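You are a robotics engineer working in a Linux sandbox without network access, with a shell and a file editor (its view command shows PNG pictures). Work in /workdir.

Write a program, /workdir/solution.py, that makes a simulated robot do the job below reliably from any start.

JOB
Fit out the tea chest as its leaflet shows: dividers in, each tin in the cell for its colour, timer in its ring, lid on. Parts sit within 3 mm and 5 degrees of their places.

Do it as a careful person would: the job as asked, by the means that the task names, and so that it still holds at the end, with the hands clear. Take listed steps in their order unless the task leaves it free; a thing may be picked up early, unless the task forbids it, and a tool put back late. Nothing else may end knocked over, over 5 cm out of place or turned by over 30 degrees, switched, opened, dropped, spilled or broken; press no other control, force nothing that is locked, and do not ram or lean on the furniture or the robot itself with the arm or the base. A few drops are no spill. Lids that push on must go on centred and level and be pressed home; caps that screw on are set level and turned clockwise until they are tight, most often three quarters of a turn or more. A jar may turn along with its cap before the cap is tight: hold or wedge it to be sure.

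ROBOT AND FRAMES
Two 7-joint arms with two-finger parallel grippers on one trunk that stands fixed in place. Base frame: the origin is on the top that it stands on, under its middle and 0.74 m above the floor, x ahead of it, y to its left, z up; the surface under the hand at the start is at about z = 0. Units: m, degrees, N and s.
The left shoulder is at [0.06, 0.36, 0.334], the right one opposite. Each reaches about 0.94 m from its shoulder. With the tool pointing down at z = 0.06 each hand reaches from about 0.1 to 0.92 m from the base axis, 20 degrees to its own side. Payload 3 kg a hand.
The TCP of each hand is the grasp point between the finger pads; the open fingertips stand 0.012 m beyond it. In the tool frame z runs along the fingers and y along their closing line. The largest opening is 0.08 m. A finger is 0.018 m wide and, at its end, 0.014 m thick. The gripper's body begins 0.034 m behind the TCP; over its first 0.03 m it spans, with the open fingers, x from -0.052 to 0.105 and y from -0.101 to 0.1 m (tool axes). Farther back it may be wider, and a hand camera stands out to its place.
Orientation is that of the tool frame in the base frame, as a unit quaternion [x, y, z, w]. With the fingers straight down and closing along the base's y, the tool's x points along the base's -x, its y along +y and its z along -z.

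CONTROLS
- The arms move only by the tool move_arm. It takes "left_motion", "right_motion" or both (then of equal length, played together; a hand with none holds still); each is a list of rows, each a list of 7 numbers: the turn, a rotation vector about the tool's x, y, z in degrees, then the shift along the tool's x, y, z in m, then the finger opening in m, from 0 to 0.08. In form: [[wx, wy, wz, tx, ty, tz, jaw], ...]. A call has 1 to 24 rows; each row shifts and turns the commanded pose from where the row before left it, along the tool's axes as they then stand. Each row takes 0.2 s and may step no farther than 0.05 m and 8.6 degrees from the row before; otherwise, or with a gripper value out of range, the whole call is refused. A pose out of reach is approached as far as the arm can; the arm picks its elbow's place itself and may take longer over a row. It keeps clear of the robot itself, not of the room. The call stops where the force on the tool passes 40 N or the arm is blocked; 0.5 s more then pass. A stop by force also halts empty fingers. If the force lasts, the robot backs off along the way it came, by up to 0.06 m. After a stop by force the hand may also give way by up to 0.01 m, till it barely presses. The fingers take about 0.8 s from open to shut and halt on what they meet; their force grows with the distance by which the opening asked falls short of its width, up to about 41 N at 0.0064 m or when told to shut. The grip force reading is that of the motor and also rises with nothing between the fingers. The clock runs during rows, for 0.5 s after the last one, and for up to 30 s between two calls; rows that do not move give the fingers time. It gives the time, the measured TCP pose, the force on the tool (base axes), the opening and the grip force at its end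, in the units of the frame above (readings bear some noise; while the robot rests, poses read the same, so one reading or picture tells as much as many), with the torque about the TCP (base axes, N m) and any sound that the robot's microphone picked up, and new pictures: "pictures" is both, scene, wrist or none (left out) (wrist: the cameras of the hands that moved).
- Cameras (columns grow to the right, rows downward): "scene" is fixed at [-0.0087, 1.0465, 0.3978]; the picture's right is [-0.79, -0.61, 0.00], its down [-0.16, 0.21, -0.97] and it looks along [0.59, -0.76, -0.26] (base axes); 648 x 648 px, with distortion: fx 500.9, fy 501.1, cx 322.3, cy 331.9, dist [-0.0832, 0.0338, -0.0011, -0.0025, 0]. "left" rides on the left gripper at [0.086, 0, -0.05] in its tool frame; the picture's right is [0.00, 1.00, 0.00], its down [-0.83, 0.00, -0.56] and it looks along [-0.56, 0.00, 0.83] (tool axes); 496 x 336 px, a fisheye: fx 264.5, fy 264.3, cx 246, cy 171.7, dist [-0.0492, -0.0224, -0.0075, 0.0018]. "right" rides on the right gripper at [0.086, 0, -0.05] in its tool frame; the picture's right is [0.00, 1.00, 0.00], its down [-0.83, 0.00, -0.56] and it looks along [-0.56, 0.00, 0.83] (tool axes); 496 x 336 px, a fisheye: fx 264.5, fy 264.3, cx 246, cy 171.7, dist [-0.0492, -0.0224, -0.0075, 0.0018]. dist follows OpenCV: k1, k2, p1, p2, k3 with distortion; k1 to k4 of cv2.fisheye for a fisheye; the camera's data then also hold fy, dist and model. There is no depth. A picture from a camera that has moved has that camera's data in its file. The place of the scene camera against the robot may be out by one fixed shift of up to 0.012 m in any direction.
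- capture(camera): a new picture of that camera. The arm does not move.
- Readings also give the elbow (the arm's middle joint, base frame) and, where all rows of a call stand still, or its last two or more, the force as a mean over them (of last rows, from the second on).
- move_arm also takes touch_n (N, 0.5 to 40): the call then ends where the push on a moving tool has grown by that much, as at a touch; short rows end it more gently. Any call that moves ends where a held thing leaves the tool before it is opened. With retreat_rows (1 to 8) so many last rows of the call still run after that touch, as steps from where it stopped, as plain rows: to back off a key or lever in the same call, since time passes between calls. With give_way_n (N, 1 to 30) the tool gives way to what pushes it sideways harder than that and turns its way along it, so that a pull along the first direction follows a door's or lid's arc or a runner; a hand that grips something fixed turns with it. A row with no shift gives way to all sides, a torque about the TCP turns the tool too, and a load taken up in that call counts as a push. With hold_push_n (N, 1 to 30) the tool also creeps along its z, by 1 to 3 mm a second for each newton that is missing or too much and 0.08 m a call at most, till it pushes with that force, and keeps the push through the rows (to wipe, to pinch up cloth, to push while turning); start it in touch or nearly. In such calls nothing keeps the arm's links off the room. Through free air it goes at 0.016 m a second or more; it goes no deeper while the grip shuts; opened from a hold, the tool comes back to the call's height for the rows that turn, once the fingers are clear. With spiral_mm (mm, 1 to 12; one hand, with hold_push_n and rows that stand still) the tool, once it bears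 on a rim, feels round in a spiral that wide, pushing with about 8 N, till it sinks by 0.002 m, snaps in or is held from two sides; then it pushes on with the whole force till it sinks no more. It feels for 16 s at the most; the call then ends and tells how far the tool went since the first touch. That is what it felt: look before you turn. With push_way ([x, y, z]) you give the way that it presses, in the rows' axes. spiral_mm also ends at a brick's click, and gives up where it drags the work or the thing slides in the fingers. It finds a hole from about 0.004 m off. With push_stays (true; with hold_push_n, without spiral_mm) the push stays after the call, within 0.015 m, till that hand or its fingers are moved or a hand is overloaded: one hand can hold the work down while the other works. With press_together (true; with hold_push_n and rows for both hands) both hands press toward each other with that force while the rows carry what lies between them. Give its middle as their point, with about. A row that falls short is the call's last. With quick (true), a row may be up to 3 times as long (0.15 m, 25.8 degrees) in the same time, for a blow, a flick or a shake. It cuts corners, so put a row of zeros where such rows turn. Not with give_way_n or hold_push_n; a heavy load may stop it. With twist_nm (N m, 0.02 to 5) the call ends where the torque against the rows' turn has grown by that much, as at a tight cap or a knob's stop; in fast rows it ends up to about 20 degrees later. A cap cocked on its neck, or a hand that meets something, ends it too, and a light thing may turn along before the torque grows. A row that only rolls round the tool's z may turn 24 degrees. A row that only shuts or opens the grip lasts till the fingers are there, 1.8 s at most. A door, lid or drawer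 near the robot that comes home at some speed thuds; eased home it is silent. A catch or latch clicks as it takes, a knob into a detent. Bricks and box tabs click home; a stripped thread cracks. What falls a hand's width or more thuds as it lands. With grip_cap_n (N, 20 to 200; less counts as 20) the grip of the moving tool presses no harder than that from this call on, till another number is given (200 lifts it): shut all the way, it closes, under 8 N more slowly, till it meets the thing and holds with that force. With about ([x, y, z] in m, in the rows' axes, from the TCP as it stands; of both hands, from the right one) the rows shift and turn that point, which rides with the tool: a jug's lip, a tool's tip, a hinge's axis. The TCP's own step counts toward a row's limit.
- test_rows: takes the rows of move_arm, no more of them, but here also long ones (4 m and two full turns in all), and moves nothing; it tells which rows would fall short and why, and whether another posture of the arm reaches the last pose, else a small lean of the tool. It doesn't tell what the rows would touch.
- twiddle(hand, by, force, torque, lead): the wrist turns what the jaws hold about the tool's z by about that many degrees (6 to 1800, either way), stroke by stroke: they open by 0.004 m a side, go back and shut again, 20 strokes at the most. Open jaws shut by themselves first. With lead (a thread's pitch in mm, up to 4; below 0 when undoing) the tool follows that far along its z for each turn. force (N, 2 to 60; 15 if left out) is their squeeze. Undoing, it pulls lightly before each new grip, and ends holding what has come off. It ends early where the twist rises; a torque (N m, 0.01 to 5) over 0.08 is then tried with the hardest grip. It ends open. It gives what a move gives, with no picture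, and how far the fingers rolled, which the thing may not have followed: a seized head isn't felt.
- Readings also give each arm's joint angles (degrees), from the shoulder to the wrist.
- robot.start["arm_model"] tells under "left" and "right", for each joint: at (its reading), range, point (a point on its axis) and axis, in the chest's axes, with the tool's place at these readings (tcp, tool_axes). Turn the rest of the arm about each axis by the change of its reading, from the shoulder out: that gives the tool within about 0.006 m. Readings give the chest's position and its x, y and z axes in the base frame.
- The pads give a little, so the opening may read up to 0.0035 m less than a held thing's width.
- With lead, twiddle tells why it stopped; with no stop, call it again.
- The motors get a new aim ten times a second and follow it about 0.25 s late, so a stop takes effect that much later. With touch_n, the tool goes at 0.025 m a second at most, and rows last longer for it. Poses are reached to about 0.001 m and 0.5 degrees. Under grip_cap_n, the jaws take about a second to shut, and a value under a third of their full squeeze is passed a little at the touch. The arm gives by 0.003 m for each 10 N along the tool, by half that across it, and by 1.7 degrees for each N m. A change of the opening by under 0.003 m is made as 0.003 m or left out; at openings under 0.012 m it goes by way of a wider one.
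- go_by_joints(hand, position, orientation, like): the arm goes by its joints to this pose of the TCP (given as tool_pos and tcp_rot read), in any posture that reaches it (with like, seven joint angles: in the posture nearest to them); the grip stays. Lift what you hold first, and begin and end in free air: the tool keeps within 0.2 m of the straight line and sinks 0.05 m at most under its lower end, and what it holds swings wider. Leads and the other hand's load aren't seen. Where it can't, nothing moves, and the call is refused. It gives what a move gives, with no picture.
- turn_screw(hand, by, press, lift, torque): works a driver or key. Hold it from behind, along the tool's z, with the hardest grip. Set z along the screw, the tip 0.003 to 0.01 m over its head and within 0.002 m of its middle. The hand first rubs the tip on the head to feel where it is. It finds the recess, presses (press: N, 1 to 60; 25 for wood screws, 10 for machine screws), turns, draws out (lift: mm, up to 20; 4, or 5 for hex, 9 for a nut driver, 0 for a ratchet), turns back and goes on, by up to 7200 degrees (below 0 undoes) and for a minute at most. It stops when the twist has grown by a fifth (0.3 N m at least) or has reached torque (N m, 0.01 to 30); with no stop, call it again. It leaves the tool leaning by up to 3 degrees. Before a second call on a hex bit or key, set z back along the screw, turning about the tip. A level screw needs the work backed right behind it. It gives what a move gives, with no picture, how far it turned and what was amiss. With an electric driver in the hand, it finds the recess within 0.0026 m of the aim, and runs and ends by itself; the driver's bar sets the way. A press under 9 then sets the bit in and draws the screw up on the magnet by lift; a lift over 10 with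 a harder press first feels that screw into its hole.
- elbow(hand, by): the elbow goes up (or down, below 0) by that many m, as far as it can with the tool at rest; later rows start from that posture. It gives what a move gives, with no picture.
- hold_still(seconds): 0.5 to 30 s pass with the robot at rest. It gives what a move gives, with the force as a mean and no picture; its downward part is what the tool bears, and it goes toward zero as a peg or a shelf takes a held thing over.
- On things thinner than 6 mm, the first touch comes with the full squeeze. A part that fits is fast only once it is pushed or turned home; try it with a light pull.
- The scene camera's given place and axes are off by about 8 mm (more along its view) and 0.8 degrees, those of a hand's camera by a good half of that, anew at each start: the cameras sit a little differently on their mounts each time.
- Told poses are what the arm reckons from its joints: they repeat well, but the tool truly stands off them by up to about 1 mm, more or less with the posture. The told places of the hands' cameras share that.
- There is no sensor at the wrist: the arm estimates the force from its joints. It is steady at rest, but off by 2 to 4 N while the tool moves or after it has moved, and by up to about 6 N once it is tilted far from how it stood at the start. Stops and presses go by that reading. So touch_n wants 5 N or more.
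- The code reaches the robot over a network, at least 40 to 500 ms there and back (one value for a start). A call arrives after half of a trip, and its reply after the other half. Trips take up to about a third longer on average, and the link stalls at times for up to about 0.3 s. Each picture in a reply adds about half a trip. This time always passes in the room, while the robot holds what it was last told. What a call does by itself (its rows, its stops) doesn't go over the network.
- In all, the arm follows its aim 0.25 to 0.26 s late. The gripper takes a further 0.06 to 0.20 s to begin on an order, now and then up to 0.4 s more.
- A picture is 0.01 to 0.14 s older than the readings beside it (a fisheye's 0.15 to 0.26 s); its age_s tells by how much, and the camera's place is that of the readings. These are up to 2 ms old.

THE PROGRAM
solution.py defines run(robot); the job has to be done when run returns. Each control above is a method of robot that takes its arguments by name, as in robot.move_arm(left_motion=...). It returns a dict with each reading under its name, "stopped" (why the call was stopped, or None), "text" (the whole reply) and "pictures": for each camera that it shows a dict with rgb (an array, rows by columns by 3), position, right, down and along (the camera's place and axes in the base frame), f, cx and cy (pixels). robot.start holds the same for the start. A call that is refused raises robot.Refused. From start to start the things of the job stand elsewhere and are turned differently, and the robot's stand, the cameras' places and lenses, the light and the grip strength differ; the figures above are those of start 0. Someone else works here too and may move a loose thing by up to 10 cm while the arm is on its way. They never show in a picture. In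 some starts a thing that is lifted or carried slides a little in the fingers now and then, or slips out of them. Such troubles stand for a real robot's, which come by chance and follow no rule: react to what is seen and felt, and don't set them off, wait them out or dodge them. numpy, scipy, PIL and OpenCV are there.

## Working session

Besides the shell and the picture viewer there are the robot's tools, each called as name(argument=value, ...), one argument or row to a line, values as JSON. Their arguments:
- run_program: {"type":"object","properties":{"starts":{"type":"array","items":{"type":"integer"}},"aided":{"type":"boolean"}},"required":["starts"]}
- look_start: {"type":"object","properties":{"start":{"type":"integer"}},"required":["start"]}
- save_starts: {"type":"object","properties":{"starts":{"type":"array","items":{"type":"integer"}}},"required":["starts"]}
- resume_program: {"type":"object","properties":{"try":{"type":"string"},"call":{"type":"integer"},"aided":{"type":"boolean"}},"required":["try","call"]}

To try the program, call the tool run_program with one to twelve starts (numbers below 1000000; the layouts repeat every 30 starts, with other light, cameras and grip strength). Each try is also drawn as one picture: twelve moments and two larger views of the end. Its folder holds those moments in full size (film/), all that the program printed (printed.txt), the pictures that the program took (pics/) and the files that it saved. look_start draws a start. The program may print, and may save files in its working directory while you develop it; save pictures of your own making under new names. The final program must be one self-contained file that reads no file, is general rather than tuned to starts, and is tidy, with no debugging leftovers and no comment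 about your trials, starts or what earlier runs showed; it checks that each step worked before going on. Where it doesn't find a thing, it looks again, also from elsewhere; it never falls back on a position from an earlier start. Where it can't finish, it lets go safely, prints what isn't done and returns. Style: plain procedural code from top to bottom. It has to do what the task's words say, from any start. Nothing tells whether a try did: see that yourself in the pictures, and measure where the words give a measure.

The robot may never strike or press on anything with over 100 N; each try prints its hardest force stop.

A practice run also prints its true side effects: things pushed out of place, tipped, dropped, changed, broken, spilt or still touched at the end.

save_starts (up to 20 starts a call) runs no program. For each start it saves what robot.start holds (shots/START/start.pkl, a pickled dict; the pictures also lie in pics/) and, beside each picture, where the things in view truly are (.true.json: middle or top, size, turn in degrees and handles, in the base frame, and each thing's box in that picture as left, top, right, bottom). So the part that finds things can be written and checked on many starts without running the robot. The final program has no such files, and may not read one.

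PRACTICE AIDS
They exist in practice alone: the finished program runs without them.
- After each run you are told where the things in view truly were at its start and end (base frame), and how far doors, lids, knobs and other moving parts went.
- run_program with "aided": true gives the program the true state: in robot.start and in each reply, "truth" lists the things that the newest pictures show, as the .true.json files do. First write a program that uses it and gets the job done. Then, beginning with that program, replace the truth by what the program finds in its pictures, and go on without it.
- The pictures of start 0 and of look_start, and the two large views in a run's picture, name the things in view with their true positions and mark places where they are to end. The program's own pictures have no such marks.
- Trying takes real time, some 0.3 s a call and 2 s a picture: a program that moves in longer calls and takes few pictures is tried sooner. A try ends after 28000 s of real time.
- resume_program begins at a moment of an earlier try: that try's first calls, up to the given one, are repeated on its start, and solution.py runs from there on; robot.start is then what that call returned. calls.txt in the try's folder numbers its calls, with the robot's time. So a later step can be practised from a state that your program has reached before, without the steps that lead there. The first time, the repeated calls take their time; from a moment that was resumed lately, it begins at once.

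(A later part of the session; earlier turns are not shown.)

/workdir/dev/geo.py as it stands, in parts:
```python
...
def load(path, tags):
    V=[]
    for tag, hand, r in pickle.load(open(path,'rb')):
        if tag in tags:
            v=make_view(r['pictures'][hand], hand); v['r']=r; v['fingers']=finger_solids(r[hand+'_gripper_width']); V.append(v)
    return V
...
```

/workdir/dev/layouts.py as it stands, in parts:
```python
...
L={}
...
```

```bash
cd /workdir; cat dev/geo.py dev/geo_chest.py dev/geo_parts.py dev/geo_tin.py; cat dev/layouts.py dev/sheet.py
```

```text
import sys, pickle; sys.path.insert(0,'/workdir/dev')
from vis0 import *
from scipy.optimize import least_squares
MOUNT = frame([0.086,0,-0.05], np.column_stack([[0,1,0],[-np.cos(0.5965),0,-np.sin(0.5965)],[-np.sin(0.5965),0,np.cos(0.5965)]]))
def load(path, tags):
    V=[]
    for tag, hand, r in pickle.load(open(path,'rb')):
        if tag in tags:
            v=make_view(r['pictures'][hand], hand); v['r']=r; v['fingers']=finger_solids(r[hand+'_gripper_width']); V.append(v)
    return V
def draw(v, Ss, scale=3, crop=None):
    im=cv2.resize(v['rgb'].astype(np.uint8)[...,::-1],None,fx=scale,fy=scale,interpolation=cv2.INTER_CUBIC)
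    im=np.clip(im*1.3,0,255).astype(np.uint8)
    for S in Ss:
        for i,p in enumerate(S['uv']):
            q=(p+0.5)*scale-0.5
            cv2.circle(im,(int(q[0]*16),int(q[1]*16)),14,(255,255,0) if 'off' not in S or abs(S['off'][i])<0.6 else (255,0,255),-1,cv2.LINE_AA,4)
    return im[::-1,::-1]
def bundle(sets, build, par, free, rounds=(8,5,3,2,2), gamma=1.0, viewsig=(4e-4,6e-4), verbose=True, fixmount=False):
    """sets: list of dict(views, poses[list of (kind,T)], mount)"""
    names=list(free)
    for reach in rounds:
        model={k:[solid(p,m) for p,m in ss] for k,ss in build(par).items()}
        data=[]
        for si,st in enumerate(sets):
            for vi,v in enumerate(st['views']):
                v.setdefault('d',np.zeros(6)); C=inv(v['told']@twist(st['mount'])@twist(v['d'])); v['S']=[]
                for oi,(kind,T) in enumerate(st['poses']):
                    others=[(inv(MOUNT@twist(st['mount'])),v['fingers'])]+[(C@T2,model[k2]) for j,(k2,T2) in enumerate(st['poses']) if j!=oi]
                    try: S=outline(v,C@T,model[kind],others)
                    except Exception as e: continue
                    if len(S['uv'])<5: continue
                    off,stg=measure(v,S,reach,gamma); S['off']=off; v['S'].append(S)
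                    ok=stg>0.12
                    sg=np.sign(np.array([sum(COLOUR[m]) for m in S['inside']])-np.array([sum(COLOUR[m]) for m in S['outside']]))
                    data.append((si,vi,oi,kind,S['ref'][ok],(S['uv']+off[:,None]*S['n'])[ok],S['n'][ok],sg[ok]))
        offs={}; n=len(names)
        for si,st in enumerate(sets):
            offs[si]=n; n+=6+6*len(st['poses'])+6*len(st['views'])
        def res(x):
            p=dict(par); p.update({k:par[k]+x[i] for i,k in enumerate(names)})
            B=build(p); VV={k:(np.vstack([np.array(q) for q,m in ss]),np.cumsum([0]+[len(q) for q,m in ss])) for k,ss in B.items()}
            out=[]
            for si,vi,oi,kind,ref,uv,nn,sg in data:
                st=sets[si]; o=offs[si]; v=st['views'][vi]; k=o+6+6*len(st['poses'])+6*vi
                C=inv(v['told']@twist(st['mount']+x[o:o+6])@twist(v['d']+x[k:k+6]))
                T=st['poses'][oi][1]@twist(x[o+6+6*oi:o+12+6*oi])
                W,b=VV[kind]; base=b[ref[:,0].astype(int)]
                P=W[base+ref[:,1].astype(int)]*(1-ref[:,3:])+W[base+ref[:,2].astype(int)]*ref[:,3:]
                q=project(v,apply(C@T,P)); q=(q-v['c'])*(1+p.get('df',0))+v['c']
                out.append((np.sum((q-uv)*nn,1)+sg*p.get('bias',0)*1000)/0.5)
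            pri=[x[:len(names)]/0.004]
            for si,st in enumerate(sets):
                o=offs[si]; pri.append((st['mount']+x[o:o+6])/np.repeat([0.003,0.006],3) if not fixmount else x[o:o+6]/2e-5)
                for oi,(kind,T) in enumerate(st['poses']):
                    T=T@twist(x[o+6+6*oi:o+12+6*oi]); pri.append(np.array([T[2,0]/0.002,T[2,1]/0.002,(T[2,3]-st['z'][oi])/0.0005]))
                for vi,v in enumerate(st['views']):
                    k=o+6+6*len(st['poses'])+6*vi; pri.append((v['d']+x[k:k+6])/np.repeat(viewsig,3)*3)
            return np.concatenate(out),np.concatenate(pri)
        x=np.zeros(n); r0,p0=res(x); J=np.array([np.concatenate(res(np.eye(n)[i]*1e-6)) for i in range(n)]).T; J=(J-np.concatenate([r0,p0])[:,None])/1e-6
        for it in range(8):
            r=np.concatenate([r0,p0])+J@x; w=np.ones(len(r)); w[:len(r0)]=1/(1+(r[:len(r0)]/max(0.7,reach/3))**2)**2
            H=(J*w[:,None]).T@J+np.eye(n)*1e-3; x=x-np.linalg.solve(H,(J*w[:,None]).T@r)
        for i,k in enumerate(names): par[k]+=x[i]
        for si,st in enumerate(sets):
            o=offs[si]; st['mount']=st['mount']+x[o:o+6]
            st['poses']=[(k,T@twist(x[o+6+6*oi:o+12+6*oi])) for oi,(k,T) in enumerate(st['poses'])]
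            for vi,v in enumerate(st['views']):
                k=o+6+6*len(st['poses'])+6*vi; v['d']=v['d']+x[k:k+6]
        if verbose: print('reach',reach,'n',len(r0),'median px %.3f'%(np.median(np.abs(r[:len(r0)]))*0.5))
    sd=np.sqrt(np.diag(inv(H)))
    print({k:'%.2f(%.2f)'%(par[k]*1000,sd[i]*1000) for i,k in enumerate(names)})
    for st in sets:
        print('mount mm',np.round(st['mount'][:3]*1000,2),'deg',np.round(np.degrees(st['mount'][3:]),2),'view dev mm',np.round(np.std([v['d'][:3] for v in st['views']],0)*1000,2),'deg',np.round(np.degrees(np.std([v['d'][3:] for v in st['views']],0)),3))
        for k,T in st['poses']: print('  ',k,np.round(T[:3,3]*1000,2),np.round(Rot.from_matrix(T[:3,:3]).as_euler('ZYX',degrees=True),2))
from geo import *
par=dict(ox=.0975,oy=.0675,wz=.053,fz=.008,lox=.0915,loy=.0615,lix=.088,liy=.058,lz=.062,sx=.03,sw=.0025,co=.001,coz=.002,ci=.0005,ciz=.001,lx=.1445,ly=.03,ldz=.008,rx=.1245,ro=.017,ri=.014,rz=.02,z0=0.,bias=0.,df=0.)
def build(p):
    g=type('G',(),p); S=[]
    S.append((box((-g.ox,g.ox),(-g.oy,g.oy),(g.z0,g.fz)),'dark'))
    for s in (-1,1):
        S.append((box((-g.ox,g.ox),(s*g.loy,s*g.oy),(g.z0+0.0001,g.wz)),'dark'))
        S.append((box((s*g.lox,s*g.ox),(-g.loy,g.loy),(g.z0+0.0001,g.wz)),'dark'))
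        for a,b in ((-g.lox+.001,-g.sx-g.sw),(-g.sx+g.sw,g.sx-g.sw),(g.sx+g.sw,g.lox-.001)):
            pr=[(g.liy,g.fz),(g.loy,g.fz),(g.loy,g.lz-g.coz),(g.loy-g.co,g.lz),(g.liy+g.ci,g.lz),(g.liy,g.lz-g.ciz)]
            S.append(([(x,s*y,z) for x in (a,b) for y,z in pr],'light'))
        for a,b in ((-g.loy+.001,-g.sw),(g.sw,g.loy-.001)):
            pr=[(g.lix,g.fz),(g.lox,g.fz),(g.lox,g.lz-g.coz),(g.lox-g.co,g.lz),(g.lix+g.ci,g.lz),(g.lix,g.lz-g.ciz)]
            S.append(([(s*x,y,z) for y in (a,b) for x,z in pr],'light'))
    S.append((box((g.ox,g.lx),(-g.ly,g.ly),(g.z0,g.ldz)),'dark'))
    S.append((box((-0.022,0.022),(-g.oy-.0005,-g.oy),(0.015,0.045)),'robot'))
    for k in range(20):
        S.append(([(g.rx+r*np.cos(a),r*np.sin(a),z) for a in (k*np.pi/10,(k+1)*np.pi/10) for r,z in ((g.ri,g.ldz),(g.ro,g.ldz),(g.ro,g.rz-.0008),(g.ro-.0008,g.rz),(g.ri+.0008,g.rz),(g.ri,g.rz-.0008))],'brass'))
    return {'chest':S}
if __name__=='__main__':
    sets=[]
    for path,c,yaw in (('../runs/007_start6/log.pkl',(0.295,0.05),-90),('../runs/004_start2/log.pkl',(0.338,-0.039),-87)):
        T=frame([*c,0],turn('z',yaw))@frame([-0.0235,0,0])
        sets.append(dict(views=load(path,['chest']),poses=[('chest',T)],z=[0],mount=np.zeros(6)))
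    bundle(sets,build,par,[],rounds=(14,10,6,4),verbose=False)
    free='z0 wz fz lox loy lix liy sx sw co ci lx ly ldz bias rx ro ri rz'.split()
    bundle(sets,build,par,free,rounds=(4,3,2,2))
    for gm in (2.2,):
        print('gamma',gm); bundle(sets,build,par,free,rounds=(2,2),gamma=gm)
    print('df'); bundle(sets,build,par,free+['df','ox','oy'],rounds=(2,2),gamma=2.2)
    pickle.dump((sets,par),open('/tmp/chest.pkl','wb'))
    V=sets[0]['views']
    cv2.imwrite('../v/a.png',np.hstack([draw(V[8],V[8]['S'],6)[600:1700,800:1750],draw(V[9],V[9]['S'],6)[500:1600,1000:1950]]))
from geo import *
par=dict(L=.091,Sh=.061,h=.05,th=.002,band=.003,nx=.0301,nw=.0026,nd=.025,snd=.025,snw=.0026,
  lx=.0975,ly=.0675,lz=.038,kr=.014,kz=.06,kc=.002,kb=.004,tr=.013,tz=.07,tc=.005,tch=.001,bias=0.)
def build(p):
    g=type('G',(),p); y=(-g.th,g.th); top=g.h-g.band
    L=[(box((-g.L,g.L),y,(0,g.h-g.nd)),'light')]
    for a,b in ((-g.L,-g.nx-g.nw),(-g.nx+g.nw,g.nx-g.nw),(g.nx+g.nw,g.L)):
        L+=[(box((a,b),y,(g.h-g.nd,top)),'light'),(box((a,b),y,(top,g.h)),'band')]
    S=[(box((-g.Sh,g.Sh),y,(g.snd,top)),'light'),(box((-g.Sh,g.Sh),y,(top,g.h)),'band'),(box((-g.Sh,-g.snw),y,(0,g.snd)),'light'),(box((g.snw,g.Sh),y,(0,g.snd)),'light')]
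    for s in (-1,1):
        S.append((box((s*.028,s*.044),(-.009,.009),(0,.014)),'robot')); L.append((box((s*.046,s*.064),(-.009,.009),(0,.014)),'robot'))
    lid=[(box((-g.lx,g.lx),(-g.ly,g.ly),(0,g.lz)),'dark'),(lathe([(g.kr,g.kz-g.kc-g.kb),(g.kr,g.kz-g.kc),(g.kr-g.kc,g.kz)]),'brass')]
    tm=[(lathe([(g.tr,g.tz-g.tc),(g.tr,g.tz-g.tch),(g.tr-g.tch,g.tz)]),'brass'),(lathe([(g.tr,0),(g.tr,g.tc-g.tch),(g.tr-g.tch,g.tc)]),'brass'),(lathe([(.0115,g.tc),(.0115,g.tz-g.tc)]),'glass')]
    return dict(long=L,short=S,lid=lid,timer=tm)
if __name__=='__main__':
    cs,_=pickle.load(open('/tmp/chest.pkl','rb'))
    F=lambda x,y,a: frame([x,y,0.005],turn('z',a))
    sets=[dict(views=load('../runs/007_start6/log.pkl',['parts','pre']),poses=[('long',F(.216,-.304,-79)),('short',F(.257,-.253,-79)),('short',F(.306,-.243,-79)),('lid',F(.416,-.253,-79)),('timer',F(.303,-.366,-79))],z=[.005]*5,mount=cs[0]['mount']),
      dict(views=load('../runs/004_start2/log.pkl',['div']),poses=[('long',F(.232,-.408,-78)),('short',F(.272,-.356,-78)),('short',F(.321,-.346,-78)),('lid',F(.431,-.355,-78)),('timer',F(.32,-.469,-78))],z=[.005]*5,mount=cs[1]['mount'])]
    bundle(sets,build,par,'lz'.split(),rounds=(6,4),verbose=False,fixmount=True,gamma=2.2)
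    bundle(sets,build,par,'L Sh th band nx nw nd snd snw lx ly lz kr kz kc tr tz tc'.split(),rounds=(5,4,3,2,2),fixmount=True,gamma=2.2)
    V=sets[0]['views']
    cv2.imwrite('../v/a.png',np.vstack([np.hstack([draw(V[i],V[i]['S'],2) for i in row]) for row in ((2,4),(6,8))]))
from geo import *
par=dict(a=.027,bz=.055,r=.003,cr=.0165,cz=.073,cc=.001,col=.0585,lw=.021,l0=.014,l1=.031,bias=0.)
def rbox(a,h,r):
    d=[np.array(v)/np.linalg.norm(v) for v in [(1,0,0),(0,1,0),(0,0,1),(1,1,0),(1,0,1),(0,1,1)]]
    return [(sx*(a-r+r*v[0]),sy*(a-r+r*v[1]),h/2+sz*(h/2-r+r*v[2])) for sx in (-1,1) for sy in (-1,1) for sz in (-1,1) for v in d]
def build(p):
    g=type('G',(),p); out={}
    for c in 'red green blue yellow black orange'.split():
        S=[(rbox(g.a,g.bz,g.r),c),(lathe([(g.cr,g.col),(g.cr,g.cz-g.cc),(g.cr-g.cc,g.cz)]),c),(lathe([(g.cr,g.bz),(g.cr,g.col)]),'robot')]
        for s in (-1,1):
            S+=[(box((-g.lw,g.lw),(s*g.a,s*(g.a+.0001)),(g.l0,g.l1)),'label'),(box((s*g.a,s*(g.a+.0001)),(-g.lw,g.lw),(g.l0,g.l1)),'label')]
        out[c]=S
    return out
if __name__=='__main__':
    F=lambda x,y,a: frame([x,y,0.004],turn('z',a))
    sets=[dict(views=load('../runs/006_start6/log.pkl',['tins']),poses=[('blue',F(.472,.339,-75)),('black',F(.406,.301,57)),('green',F(.356,.407,-75)),('orange',F(.291,.29,-75)),('yellow',F(.259,.406,84))],z=[.004]*5,mount=np.zeros(6)),
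       dict(views=load('../runs/004_start2/log.pkl',['tins']),poses=[('red',F(.426,.318,-78)),('green',F(.32,.347,-161)),('blue',F(.446,.224,-78)),('yellow',F(.253,.306,10)),('black',F(.369,.174,-58)),('orange',F(.262,.185,-78))],z=[.004]*6,mount=np.zeros(6))]
    bundle(sets,build,par,[],rounds=(12,8,6),verbose=False,gamma=2.2)
    bundle(sets,build,par,'bz r cr cc lw l0 l1'.split(),rounds=(6,5,4,3,2,2),gamma=2.2)
    V=sets[0]['views']; W=sets[1]['views']
    cv2.imwrite('../v/b.png',np.vstack([np.hstack([draw(v,v['S'],2) for v in row]) for row in ((V[0],V[3]),(V[4],W[1]))]))
import json,numpy as np
L={}
for s in range(30):
    T={}
    for c in ['scene','left','right']:
        for t in json.load(open(f'/workdir/shots/{s}/pics/000_{c}.true.json'))['things']:
            T[(t['name'],tuple(t['centre']))]=t
    d={}
    for t in T.values(): d.setdefault(t['name'],[]).append((t['centre'],t['yaw']))
    lid,ly=d['tea chest lid'][0]
    u=np.array([np.cos(np.radians(ly)),np.sin(np.radians(ly))]); n=np.array([-u[1],u[0]])
    if 'long divider' not in d:
        p=np.array(lid[:2])+0.0105*u-0.2057*n
        d['long divider']=[([p[0],p[1],0.029],ly)]
    L[s]=d
if __name__=='__main__':
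  for s,d in L.items():
    lid,ly=d['tea chest lid'][0]
    u=np.array([np.cos(np.radians(ly)),np.sin(np.radians(ly))]); n=np.array([-u[1],u[0]])
    p=np.array(d['long divider'][0][0][:2])
    b=np.array([0.06,-0.36])
    f=lambda q:'(%.3f %.3f)'%((np.array(q[:2])-p)@u,(np.array(q[:2])-p)@n)
    print(s,'n %.3f t %.3f'%((p-b)@n,(p-b)@u),'lid',f(lid),'sd',[f(x[0]) for x in d.get('short divider',[])],'timer',[f(x[0]) for x in d.get('sand timer',[])],'chest',f(d['tea chest'][0][0]), 'tins r', sorted(round(float(np.hypot(v[0][0][0]-0.06,v[0][0][1]-0.36)),3) for k,v in d.items() if ' tin' in k)[:2])
import sys,cv2,numpy as np,glob
def sheet(files,out,cols=3,scale=1.3,flip=True):
    ims=[]
    for f in files:
        im=cv2.imread(f) if isinstance(f,str) else f
        if flip: im=im[::-1,::-1]
        im=cv2.resize(im,None,fx=scale,fy=scale,interpolation=cv2.INTER_CUBIC)
        if isinstance(f,str): cv2.putText(im,f.split('/')[-1][:-4],(5,15),0,0.5,(0,255,255),1)
        ims.append(im)
    while len(ims)%cols: ims.append(ims[0]*0)
    cv2.imwrite(out,np.vstack([np.hstack(ims[i:i+cols]) for i in range(0,len(ims),cols)]))
if __name__=='__main__':
    sheet(sys.argv[4:],sys.argv[1],int(sys.argv[2]),float(sys.argv[3]))
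```

View /workdir/start0/pics/000_scene.png

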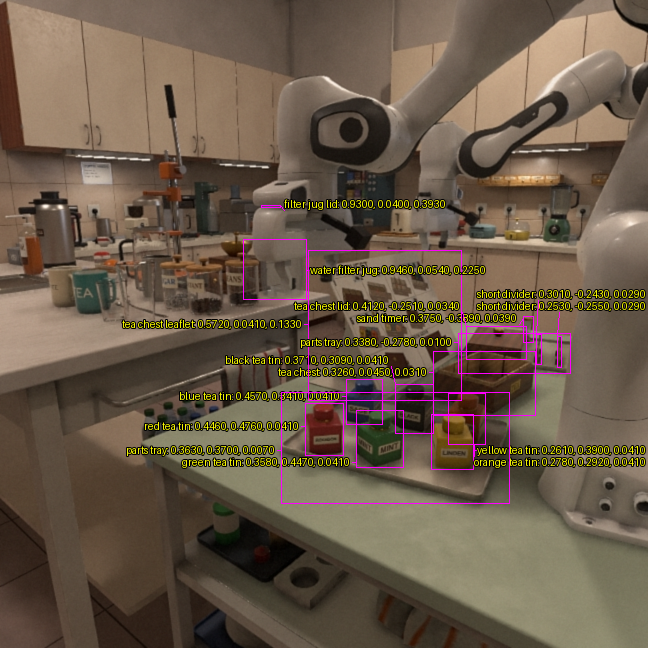

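```bash
cd /workdir; python dev/layouts.py; ls runs/007_start6/pics | head -50; cat shots/0/pics/000_scene.true.json | head -60; python -c "
import pickle
d=pickle.load(open('shots/0/start.pkl','rb'))
print(d.keys()); print(d['arm_model']['right']); print({k:v for k,v in d['pictures']['left'].items() if k!='rgb'})"
```

```text
0 n 0.162 t -0.017 lid (-0.011 0.206) sd ['(-0.042 0.050)', '(-0.043 0.099)'] timer ['(0.116 0.139)'] chest (-0.318 0.188) tins r [0.203, 0.228]
1 n 0.135 t 0.124 lid (-0.009 0.207) sd ['(-0.042 0.050)', '(-0.042 0.100)'] timer ['(0.078 0.073)'] chest (-0.342 0.220) tins r [0.187, 0.199]
2 n 0.158 t 0.083 lid (-0.010 0.206) sd ['(-0.043 0.050)', '(-0.042 0.100)'] timer ['(0.078 0.073)'] chest (-0.339 0.180) tins r [0.2, 0.26]
3 n 0.165 t 0.108 lid (-0.009 0.206) sd ['(-0.042 0.050)', '(-0.042 0.100)'] timer ['(0.078 0.074)'] chest (-0.371 0.174) tins r [0.156, 0.237]
4 n 0.178 t -0.014 lid (-0.010 0.206) sd ['(-0.042 0.100)'] timer ['(0.078 0.073)'] chest (-0.329 0.243) tins r [0.193, 0.215]
5 n 0.158 t 0.090 lid (-0.011 0.207) sd ['(-0.042 0.051)', '(-0.043 0.100)'] timer ['(0.077 0.074)'] chest (-0.335 0.207) tins r [0.17, 0.269]
6 n 0.164 t -0.025 lid (-0.012 0.206) sd ['(-0.042 0.050)', '(-0.043 0.100)'] timer ['(0.077 0.074)'] chest (-0.332 0.145) tins r [0.204, 0.241]
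7 n 0.157 t 0.088 lid (-0.011 0.206) sd ['(-0.042 0.050)', '(-0.042 0.100)'] timer ['(0.112 0.144)'] chest (-0.337 0.141) tins r [0.225, 0.264]
8 n 0.170 t -0.012 lid (-0.008 0.206) sd ['(-0.042 0.050)', '(-0.041 0.100)'] timer ['(0.079 0.072)'] chest (-0.319 0.217) tins r [0.176, 0.215]
9 n 0.178 t -0.108 lid (-0.010 0.206) sd ['(-0.042 0.100)'] timer ['(0.116 0.140)'] chest (-0.326 0.203) tins r [0.227, 0.239]
10 n 0.198 t -0.066 lid (-0.010 0.206) sd ['(-0.041 0.049)', '(-0.042 0.100)'] timer ['(0.079 0.072)'] chest (-0.339 0.194) tins r [0.204, 0.209]
11 n 0.191 t -0.111 lid (-0.010 0.206) sd ['(-0.042 0.099)'] timer [] chest (-0.327 0.160) tins r [0.184, 0.203]
12 n 0.181 t -0.122 lid (-0.008 0.206) sd ['(-0.041 0.051)', '(-0.041 0.101)'] timer ['(0.117 0.091)'] chest (-0.318 0.200) tins r [0.204, 0.208]
13 n 0.148 t 0.102 lid (-0.010 0.205) sd ['(-0.041 0.049)', '(-0.042 0.100)'] timer ['(0.078 0.073)'] chest (-0.346 0.155) tins r [0.178, 0.271]
14 n 0.183 t -0.021 lid (-0.012 0.206) sd ['(-0.043 0.050)', '(-0.043 0.100)'] timer ['(0.078 0.074)'] chest (-0.314 0.176) tins r [0.183, 0.215]
15 n 0.161 t 0.066 lid (-0.008 0.206) sd ['(-0.041 0.050)', '(-0.041 0.100)'] timer ['(0.078 0.072)'] chest (-0.344 0.199) tins r [0.211, 0.255]
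16 n 0.165 t -0.024 lid (-0.010 0.206) sd ['(-0.042 0.050)', '(-0.042 0.100)'] timer ['(0.078 0.072)'] chest (-0.317 0.180) tins r [0.191, 0.215]
17 n 0.182 t -0.030 lid (-0.010 0.206) sd ['(-0.044 0.050)', '(-0.043 0.100)'] timer ['(0.111 0.142)'] chest (-0.344 0.194) tins r [0.189, 0.191]
18 n 0.146 t 0.073 lid (-0.010 0.206) sd ['(-0.042 0.050)', '(-0.042 0.099)'] timer ['(0.113 0.085)'] chest (-0.308 0.198) tins r [0.206, 0.27]
19 n 0.162 t 0.028 lid (-0.012 0.206) sd ['(-0.042 0.050)', '(-0.042 0.100)'] timer ['(0.109 0.160)'] chest (-0.357 0.177) tins r [0.17, 0.215]
20 n 0.181 t -0.130 lid (-0.012 0.205) sd ['(-0.043 0.049)', '(-0.043 0.099)'] timer ['(0.077 0.074)'] chest (-0.331 0.139) tins r [0.204, 0.217]
21 n 0.156 t 0.017 lid (-0.011 0.206) sd ['(-0.043 0.050)', '(-0.043 0.100)'] timer ['(0.077 0.075)'] chest (-0.361 0.232) tins r [0.177, 0.221]
22 n 0.146 t 0.088 lid (-0.008 0.206) sd ['(-0.041 0.051)', '(-0.041 0.101)'] timer ['(0.079 0.073)'] chest (-0.324 0.222) tins r [0.207, 0.278]
23 n 0.150 t 0.064 lid (-0.009 0.205) sd ['(-0.042 0.050)', '(-0.042 0.100)'] timer ['(0.153 0.229)'] chest (-0.301 0.188) tins r [0.167, 0.265]
24 n 0.160 t 0.015 lid (-0.009 0.205) sd ['(-0.042 0.050)', '(-0.042 0.100)'] timer ['(0.116 0.150)'] chest (-0.318 0.144) tins r [0.186, 0.238]
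25 n 0.128 t -0.006 lid (-0.010 0.206) sd ['(-0.042 0.050)', '(-0.042 0.100)'] timer ['(0.078 0.073)'] chest (-0.342 0.209) tins r [0.151, 0.186]
26 n 0.151 t 0.086 lid (-0.012 0.206) sd ['(-0.042 0.049)', '(-0.042 0.099)'] timer ['(0.077 0.074)'] chest (-0.362 0.211) tins r [0.163, 0.238]
27 n 0.146 t 0.061 lid (-0.012 0.206) sd ['(-0.042 0.050)', '(-0.043 0.100)'] timer ['(0.077 0.074)'] chest (-0.304 0.208) tins r [0.206, 0.268]
28 n 0.160 t 0.015 lid (-0.009 0.205) sd ['(-0.042 0.050)', '(-0.042 0.100)'] timer ['(0.176 0.255)'] chest (-0.307 0.161) tins r [0.17, 0.238]
29 n 0.181 t -0.083 lid (-0.009 0.205) sd ['(-0.042 0.050)', '(-0.042 0.100)'] timer ['(0.078 0.072)'] chest (-0.318 0.144) tins r [0.178, 0.204]
000_left.json
000_left.png
000_right.json
000_right.png
000_scene.json
000_scene.png
008_right.json
008_right.png
012_right.json
012_right.png
015_right.json
015_right.png
019_right.json
019_right.png
023_right.json
023_right.png
026_right.json
026_right.png
029_right.json
029_right.png
033_right.json
033_right.png
037_right.json
037_right.png
042_right.json
042_right.png
046_right.json
046_right.png
051_right.json
051_right.png
056_right.json
056_right.png
061_right.json
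061_right.png
066_right.json
066_right.png
069_right.json
069_right.png
072_right.json
072_right.png
075_right.json
075_right.png
081_right.json
081_right.png
084_right.json
084_right.png
088_right.json
088_right.png
090_right.json
090_right.png
{"time_s": 0.0, "things": [{"name": "tea chest", "centre": [0.326, 0.045, 0.031], "size": [0.242, 0.135, 0.062], "yaw": -96.0, "tilt": 0, "foot_top_z": [0.0, 0.062], "box": [433, 351, 535, 415]}, {"name": "short divider", "centre": [0.253, -0.255, 0.029], "size": [0.004, 0.122, 0.05], "yaw": 13.0, "tilt": 0, "foot_top_z": [0.004, 0.054], "box": [557, 336, 561, 367]}, {"name": "short divider", "centre": [0.301, -0.243, 0.029], "size": [0.004, 0.122, 0.05], "yaw": 13.0, "tilt": 0, "foot_top_z": [0.004, 0.054], "box": [536, 334, 541, 364]}, {"name": "red tea tin", "centre": [0.446, 0.476, 0.041], "size": [0.054, 0.054, 0.073], "yaw": 137.0, "tilt": 0, "foot_top_z": [0.004, 0.077], "box": [305, 403, 343, 455]}, {"name": "green tea tin", "centre": [0.358, 0.447, 0.041], "size": [0.054, 0.054, 0.073], "yaw": -23.0, "tilt": 0, "foot_top_z": [0.004, 0.077], "box": [356, 410, 403, 467]}, {"name": "blue tea tin", "centre": [0.457, 0.341, 0.041], "size": [0.054, 0.054, 0.073], "yaw": 103.0, "tilt": 0, "foot_top_z": [0.004, 0.077], "box": [346, 379, 382, 424]}, {"name": "yellow tea tin", "centre": [0.261, 0.39, 0.041], "size": [0.054, 0.054, 0.073], "yaw": -148.0, "tilt": 0, "foot_top_z": [0.004, 0.077], "box": [431, 414, 473, 469]}, {"name": "black tea tin", "centre": [0.371, 0.309, 0.041], "size": [0.054, 0.054, 0.073], "yaw": -80.0, "tilt": 0, "foot_top_z": [0.004, 0.077], "box": [395, 384, 433, 433]}, {"name": "orange tea tin", "centre": [0.278, 0.292, 0.041], "size": [0.054, 0.054, 0.073], "yaw": -80.0, "tilt": 0, "foot_top_z": [0.004,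 0.077], "box": [448, 393, 485, 444]}, {"name": "sand timer", "centre": [0.375, -0.389, 0.039], "size": [0.026, 0.026, 0.07], "yaw": 2.0, "tilt": 0, "foot_top_z": [0.004, 0.074], "box": [523, 316, 533, 342]}, {"name": "tea chest lid", "centre": [0.412, -0.251, 0.034], "size": [0.195, 0.135, 0.06], "yaw": -77.0, "tilt": 0, "foot_top_z": [0.004, 0.064], "box": [466, 326, 526, 359]}, {"name": "tea chest leaflet", "centre": [0.572, 0.041, 0.133], "size": [0.42, 0.193, 0.265], "yaw": -89.0, "tilt": 0, "foot_top_z": [0.0, 0.265], "box": [308, 250, 461, 400]}, {"name": "parts tray", "centre": [0.363, 0.37, 0.007], "size": [0.265, 0.325, 0.013], "yaw": -80.0, "tilt": 0, "foot_top_z": [0.0, 0.013], "box": [281, 392, 509, 503]}, {"name": "parts tray", "centre": [0.338, -0.278, 0.01], "size": [0.265, 0.325, 0.02], "yaw": -77.0, "tilt": 0, "foot_top_z": [0.0, 0.02], "box": [458, 333, 570, 373]}, {"name": "filter jug lid", "centre": [0.93, 0.04, 0.393], "size": [0.11, 0.11, 0.029], "yaw": 40.0, "tilt": 0, "foot_top_z": [0.378, 0.407], "handles": [[0.93, 0.04, 0.403]], "box": [261, 205, 280, 207]}, {"name": "water filter jug", "centre": [0.946, 0.054, 0.225], "size": [0.17, 0.128, 0.17], "yaw": 40.0, "tilt": 0, "foot_top_z": [0.14, 0.31], "handles": [[1.006, 0.104, 0.239]], "box": [243, 239, 306, 299]}]}dict_keys(['stopped', 'text', 'time', 'left_tool_pos', 'left_tcp_rot', 'left_contact_force', 'left_torque', 'left_gripper_width', 'left_gripper_force', 'left_joint angles', 'left_elbow', 'right_tool_pos', 'right_tcp_rot', 'right_contact_force', 'right_torque', 'right_gripper_width', 'right_gripper_force', 'right_joint angles', 'right_elbow', 'chest position', 'chest axes', 'pictures', 'arm_model'])
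{'at': [24.66, 2.63, 4.85, 121.59, -0.28, 55.72, 29.6], 'range': [[-164.0, 164.0], [-99.0, 99.0], [-164.0, 164.0], [6.0, 174.0], [-164.0, 164.0], [-33.0, 179.0], [-209.0, 119.0]], 'point': [[0.06, -0.36, 0.0], [0.06, -0.36, 0.0], [0.0732, -0.354, 0.3157], [0.1449, -0.3134, 0.3119], [0.4614, -0.1336, 0.1643], [0.4614, -0.1336, 0.1643], [0.538, -0.09, 0.0574]], 'axis': [[0.0, 0.0, 1.0], [-0.4172, 0.9088, 0.0], [0.0417, 0.0191, 0.9989], [-0.4924, 0.8703, 0.0039], [0.7187, 0.4091, -0.5622], [-0.4949, 0.869, -0.0002], [0.0012, 0.0004, -1.0]], 'slides': [False, False, False, False, False, False, False], 'tcp': [0.5381, -0.09, -0.0426], 'tool_axes': [[-1.0, -0.001, -0.0012], [-0.001, 1.0, 0.0004], [0.0012, 0.0004, -1.0]]}
{'position': array([0.3963, 0.4672, 0.3302]), 'right': array([1.1e-03, 1.0e+00, 3.0e-04]), 'down': array([ 0.8274, -0.0011,  0.5616]), 'along': array([ 5.616e-01, -4.000e-04, -8.274e-01]), 'f': 264.5, 'cx': 246.0, 'cy': 171.7, 'fy': 264.3, 'dist': array([-0.0492, -0.0224, -0.0075,  0.0018]), 'model': 'fisheye', 'age_s': 0.225}
```

```bash
cd /workdir; python dev/sheet.py v/a.png 3 1.2 runs/007_start6/pics/{008,015,023,042,046,056,069,081,088}_right.png; head -40 runs/007_start6/calls.txt; cat runs/007_start6/printed.txt | head -30
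```

```text
1 1.2 s move_arm
2 3.3 s move_arm
3 4.8 s move_arm
4 6.7 s move_arm
5 8.4 s move_arm
6 10.3 s move_arm
7 10.5 s capture
8 12.1 s move_arm
9 13.4 s move_arm
10 13.6 s capture
11 14.5 s move_arm
12 17.0 s move_arm
13 17.2 s capture
14 18.2 s move_arm
15 20.7 s move_arm
16 20.9 s capture
17 22.6 s move_arm
18 23.9 s move_arm
19 24.0 s capture
20 26.2 s move_arm
21 27.5 s move_arm
22 27.7 s capture
23 30.3 s move_arm
24 30.5 s capture
25 36.1 s move_arm
26 38.4 s move_arm
27 38.5 s capture
28 43.1 s move_arm
29 44.6 s move_arm
30 44.8 s capture
31 45.8 s move_arm
32 47.7 s move_arm
33 49.0 s move_arm
34 49.2 s capture
35 50.2 s move_arm
36 52.7 s move_arm
37 54.0 s move_arm
38 54.2 s capture
39 55.2 s move_arm
40 57.2 s move_arm
right err mm [67.4 41.2 -0.6] deg [  2.54 -15.16  -8.12] t 89.3 [-42.2, -72.0, 89.3, 173.7, 90.0, 62.8, -195.0] [0.8, 2.9, -0.4] 0.08
right err mm [67.5 41.1 12.8] deg [  2.62 -15.3   -8.11] t 90.2 [-42.3, -71.9, 89.3, 173.7, 89.9, 62.7, -195.2] [1.1, 3.7, -0.5] 0.08
right err mm [42.4 49.8 -1.1] deg [  1.16   9.26 -17.27] t 91.4 [-42.5, -73.7, 89.6, 173.8, 89.9, 64.8, -194.1] [-2.1, 1.4, -1.3] 0.08
right err mm [41.8 46.3 11.7] deg [  1.22   8.74 -16.24] t 92.3 [-43.4, -74.6, 89.8, 173.9, 90.3, 66.2, -194.1] [0.2, 2.7, 0.8] 0.08
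right err mm [ -0.1   0.2 -23.6] deg [0. 0. 0.] t 93.4 [-43.0, -77.4, 89.4, 174.0, 90.1, 69.0, -193.8] [-1.1, 2.4, -0.8] 0.08
right err mm [26.7 -4.3 -0.9] deg [  9.37 -14.12 -42.08] t 97.5 [-29.2, -98.7, 86.4, 173.8, 88.9, 94.1, -195.7] [0.3, 2.0, -0.4] 0.08
right err mm [-3.4 -5.8 -2.2] deg [ 2.37 -1.37 -9.88] t 100.3 [-30.1, -80.7, 83.8, 163.6, 69.9, 75.4, -122.6] [-0.9, 0.2, -2.0] 0.0198
right err mm [ 0.5 -0.8 -0.2] deg [0.09 0.11 0.05] t 101.8 [-30.2, -78.9, 98.7, 168.1, 82.3, 70.3, -115.2] [-0.8, 0.9, -0.7] 0.0198
right err mm [0.1 0.5 0.6] deg [0.09 0.11 0.05] t 105.2 [-33.0, -82.0, 110.3, 165.4, 93.9, 70.0, -116.0] [-0.8, 0.2, -1.9] 0.0198
right err mm [ 0.1  0.5 -0.6] deg [0.09 0.11 0.05] t 106.8 [-33.1, -81.9, 110.5, 165.3, 94.1, 69.9, -116.0] [-0.7, 0.5, -1.1] 0.0035
time: 106.8
left_tool_pos: [0.3996, 0.4201, 0.2998]
left_tcp_rot: [0.0, 1.0, 0.0, 0.0]
left_contact_force: [-1.5, 1.7, -1.5]
left_mean force: [-1.54, 1.68, -1.59]
left_torque: [0.01, -0.24, 0.29]
left_gripper_width: 0.08
left_gripper_force: 0.1
left_joint angles: [-9.5, -34.7, -0.5, 156.8, -0.4, 57.9, -9.8]
left_elbow: [-0.0512, 0.342, 0.641]
right_tool_pos: [0.3061, -0.2425, 0.0494]
right_tcp_rot: [0.765, -0.631, 0.102, 0.083]
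right_contact_force: [-0.7, 0.5, -1.1]
right_mean force: [-0.66, 0.43, -1.12]
right_torque: [-0.08, -0.01, -0.09]
right_gripper_width: 0.0035
right_gripper_force: 31.1
right_joint angles: [-33.1, -81.9, 110.5, 165.3, 94.1, 69.9, -116.0]
right_elbow: [-0.1631, -0.1219, 0.3502]
right joints allow a turn about the tool's z of: [20.0, -90.0]
```

View /workdir/v/a.png

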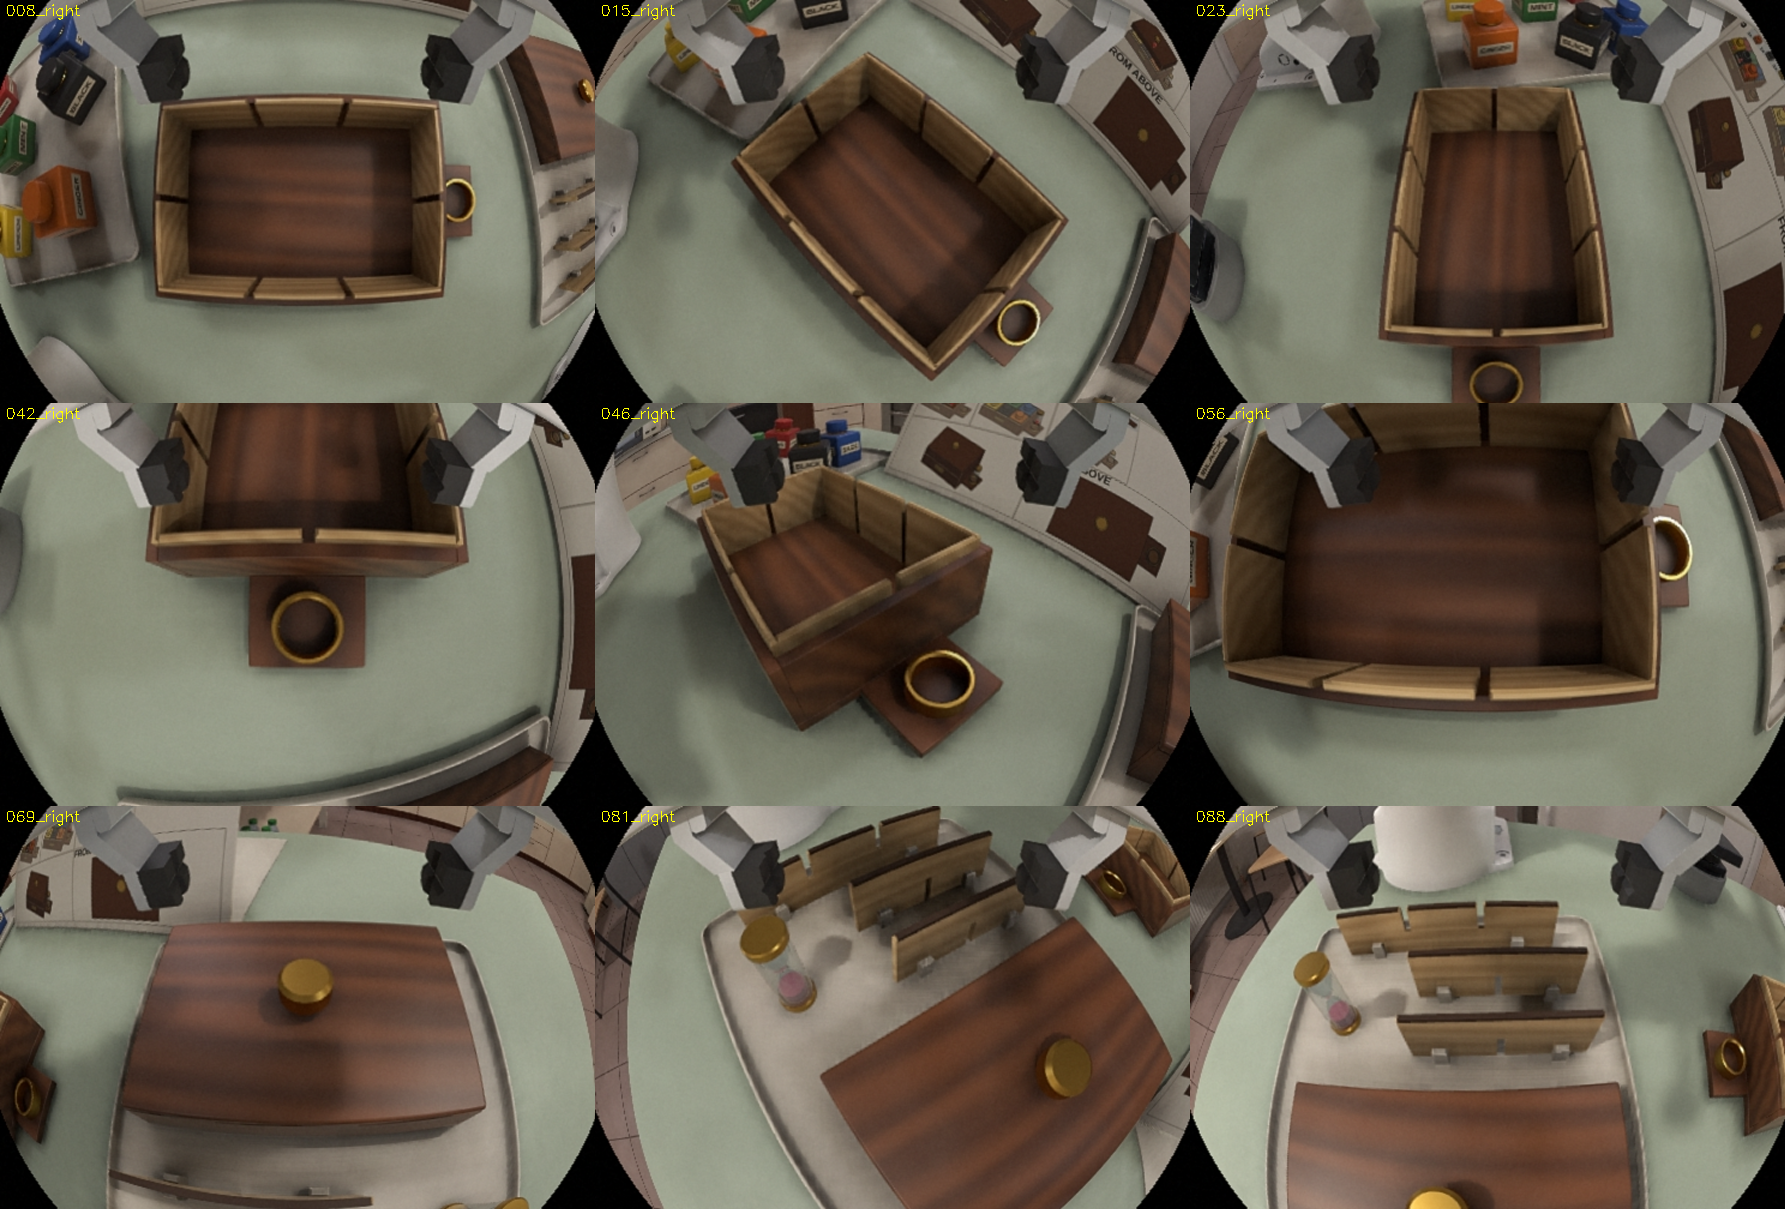

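```bash
cd /workdir; cat > /tmp/lf.py <<'E'
import sys; sys.path.insert(0,'dev')
from layouts import *
for s,d in L.items():
    if 'tea chest leaflet' not in d: print(s,'none'); continue
    c,a=d['tea chest leaflet'][0]; u=np.array([np.cos(np.radians(a)),np.sin(np.radians(a))]); n=np.array([-u[1],u[0]])
    f=lambda q:np.array([(np.array(q[:2])-c[:2])@u,(np.array(q[:2])-c[:2])@n+0.0965]).round(3)
    tins=[f(v[0][0]) for k,v in d.items() if ' tin' in k]
    t=min(tins,key=lambda t:np.hypot(max(abs(t[0])-0.21,0),min(t[1],0)))
    print(s,c[:2],a,'chest',f(d['tea chest'][0][0]),d['tea chest'][0][1],'lid',f(d['tea chest lid'][0][0]),'tin',t, [k for k in d if not any(w in k for w in ('tin','tea chest','divider','tray','timer'))])
E
python /tmp/lf.py; python dev/sheet.py v/a.png 6 0.62 $(for i in $(seq 0 29); do echo shots/$i/pics/000_right.png; done)
```

```text
0 [0.572, 0.041] -89.0 chest [-0.008 -0.149] -96.0 lid [ 0.289 -0.069] tin [-0.302 -0.013] ['filter jug lid', 'water filter jug']
1 [0.565, -0.076] -86.0 chest [-0.039 -0.125] -97.0 lid [ 0.289 -0.069] tin [-0.258 -0.084] ['filter hopper', 'water filter jug']
2 [0.596, -0.066] -90.0 chest [-0.027 -0.161] -87.0 lid [ 0.289 -0.068] tin [-0.29  -0.053] []
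3 [0.572, -0.025] -83.0 chest [-0.059 -0.175] -90.0 lid [ 0.289 -0.069] tin [-0.317  0.007] ['filter hopper', 'filter jug lid']
4 [0.595, 0.034] -90.0 chest [-0.029 -0.098] -89.0 lid [ 0.29  -0.068] tin [-0.29  -0.052] ['filter hopper', 'water filter jug', 'filter jug lid', 'coffee bean jar lid']
5 [0.587, -0.054] -88.0 chest [-0.028 -0.135] -87.0 lid [ 0.288 -0.068] tin [-0.326  0.012] ['instant coffee jar lid', 'filter hopper']
6 [0.584, 0.034] -90.0 chest [-0.016 -0.192] -90.0 lid [ 0.287 -0.072] tin [-0.305 -0.015] ['filter jug lid', 'filter hopper']
7 [0.591, -0.061] -89.0 chest [-0.016 -0.199] -90.0 lid [ 0.289 -0.069] tin [-0.257 -0.119] ['filter hopper', 'filter jug lid']
8 [0.585, 0.035] -89.0 chest [-0.019 -0.125] -87.0 lid [ 0.288 -0.072] tin [-0.291 -0.037] ['filter hopper']
9 [0.579, 0.123] -90.0 chest [-0.021 -0.139] -94.0 lid [ 0.287 -0.072] tin [-0.293 -0.106] ['filter hopper', 'filter jug lid', 'water filter jug', 'coffee bean jar lid']
10 [0.563, 0.133] -85.0 chest [-0.03  -0.149] -91.0 lid [ 0.289 -0.068] tin [-0.303 -0.034] ['filter hopper', 'filter jug lid']
11 [0.57, 0.149] -88.0 chest [-0.011 -0.178] -90.0 lid [ 0.289 -0.068] tin [-0.28  -0.019] ['filter hopper', 'water filter jug', 'filter jug lid', 'coffee bean jar lid', 'coffee bean jar']
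12 [0.58, 0.135] -90.0 chest [-0.015 -0.142] -81.0 lid [ 0.287 -0.072] tin [-0.289 -0.037] []
13 [0.581, -0.07] -88.0 chest [-0.03  -0.189] -90.0 lid [ 0.288 -0.07 ] tin [-0.309 -0.019] ['instant coffee jar lid', 'instant coffee jar']
14 [0.59, 0.053] -88.0 chest [-0.004 -0.16 ] -86.0 lid [ 0.287 -0.073] tin [-0.276 -0.038] ['filter hopper', 'filter jug lid']
15 [0.583, -0.025] -87.0 chest [-0.04  -0.149] -86.0 lid [ 0.288 -0.072] tin [-0.308  0.002] ['instant coffee jar lid', 'instant coffee jar']
16 [0.575, 0.046] -89.0 chest [-0.007 -0.159] -87.0 lid [ 0.287 -0.071] tin [-0.292  0.01 ] ['filter hopper', 'water filter jug', 'filter jug lid']
17 [0.577, 0.075] -87.0 chest [-0.036 -0.153] -97.0 lid [ 0.288 -0.072] tin [-0.3   -0.123] ['filter hopper', 'water filter jug', 'filter jug lid']
18 [0.581, -0.059] -90.0 chest [-0.001 -0.136] -95.0 lid [ 0.289 -0.068] tin [-0.335 -0.008] ['instant coffee jar lid', 'coffee bean jar lid', 'instant coffee jar']
19 [0.562, 0.026] -86.0 chest [-0.043 -0.168] -90.0 lid [ 0.289 -0.068] tin [-0.293 -0.092] ['instant coffee jar lid']
20 [0.59, 0.132] -91.0 chest [-0.013 -0.199] -90.0 lid [ 0.288 -0.072] tin [-0.289 -0.053] ['filter hopper', 'filter jug lid']
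21 [0.579, 0.0] -89.0 chest [-0.061 -0.113] -96.0 lid [ 0.287 -0.073] tin [-0.283 -0.083] ['filter hopper', 'filter jug lid', 'water filter jug']
22 [0.589, -0.077] -90.0 chest [-0.024 -0.121] -84.0 lid [ 0.288 -0.072] tin [-0.299  0.008] ['instant coffee jar lid', 'instant coffee jar', 'coffee bean jar lid']
23 [0.585, -0.05] -90.0 chest [ 0.008 -0.147] -95.0 lid [ 0.289 -0.07 ] tin [-0.298 -0.066] ['instant coffee jar lid', 'instant coffee jar']
24 [0.585, 0.0] -90.0 chest [-0.    -0.193] -90.0 lid [ 0.289 -0.07 ] tin [-0.29  -0.018] ['filter hopper', 'filter jug lid', 'water filter jug']
25 [0.548, 0.014] -90.0 chest [-0.036 -0.135] -87.0 lid [ 0.289 -0.069] tin [-0.349 -0.023] ['filter hopper', 'water filter jug']
26 [0.567, -0.033] -86.0 chest [-0.054 -0.135] -89.0 lid [ 0.289 -0.067] tin [-0.315 -0.003] ['filter hopper', 'filter jug lid', 'water filter jug']
27 [0.583, -0.054] -90.0 chest [-0.    -0.125] -81.0 lid [ 0.287 -0.072] tin [-0.342 -0.003] ['instant coffee jar lid', 'instant coffee jar']
28 [0.585, 0.0] -90.0 chest [ 0.007 -0.174] -89.0 lid [ 0.289 -0.07 ] tin [-0.288 -0.019] ['instant coffee jar lid', 'instant coffee jar']
29 [0.585, 0.1] -90.0 chest [-0.    -0.193] -90.0 lid [ 0.289 -0.07 ] tin [-0.274 -0.042] ['filter hopper']
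```

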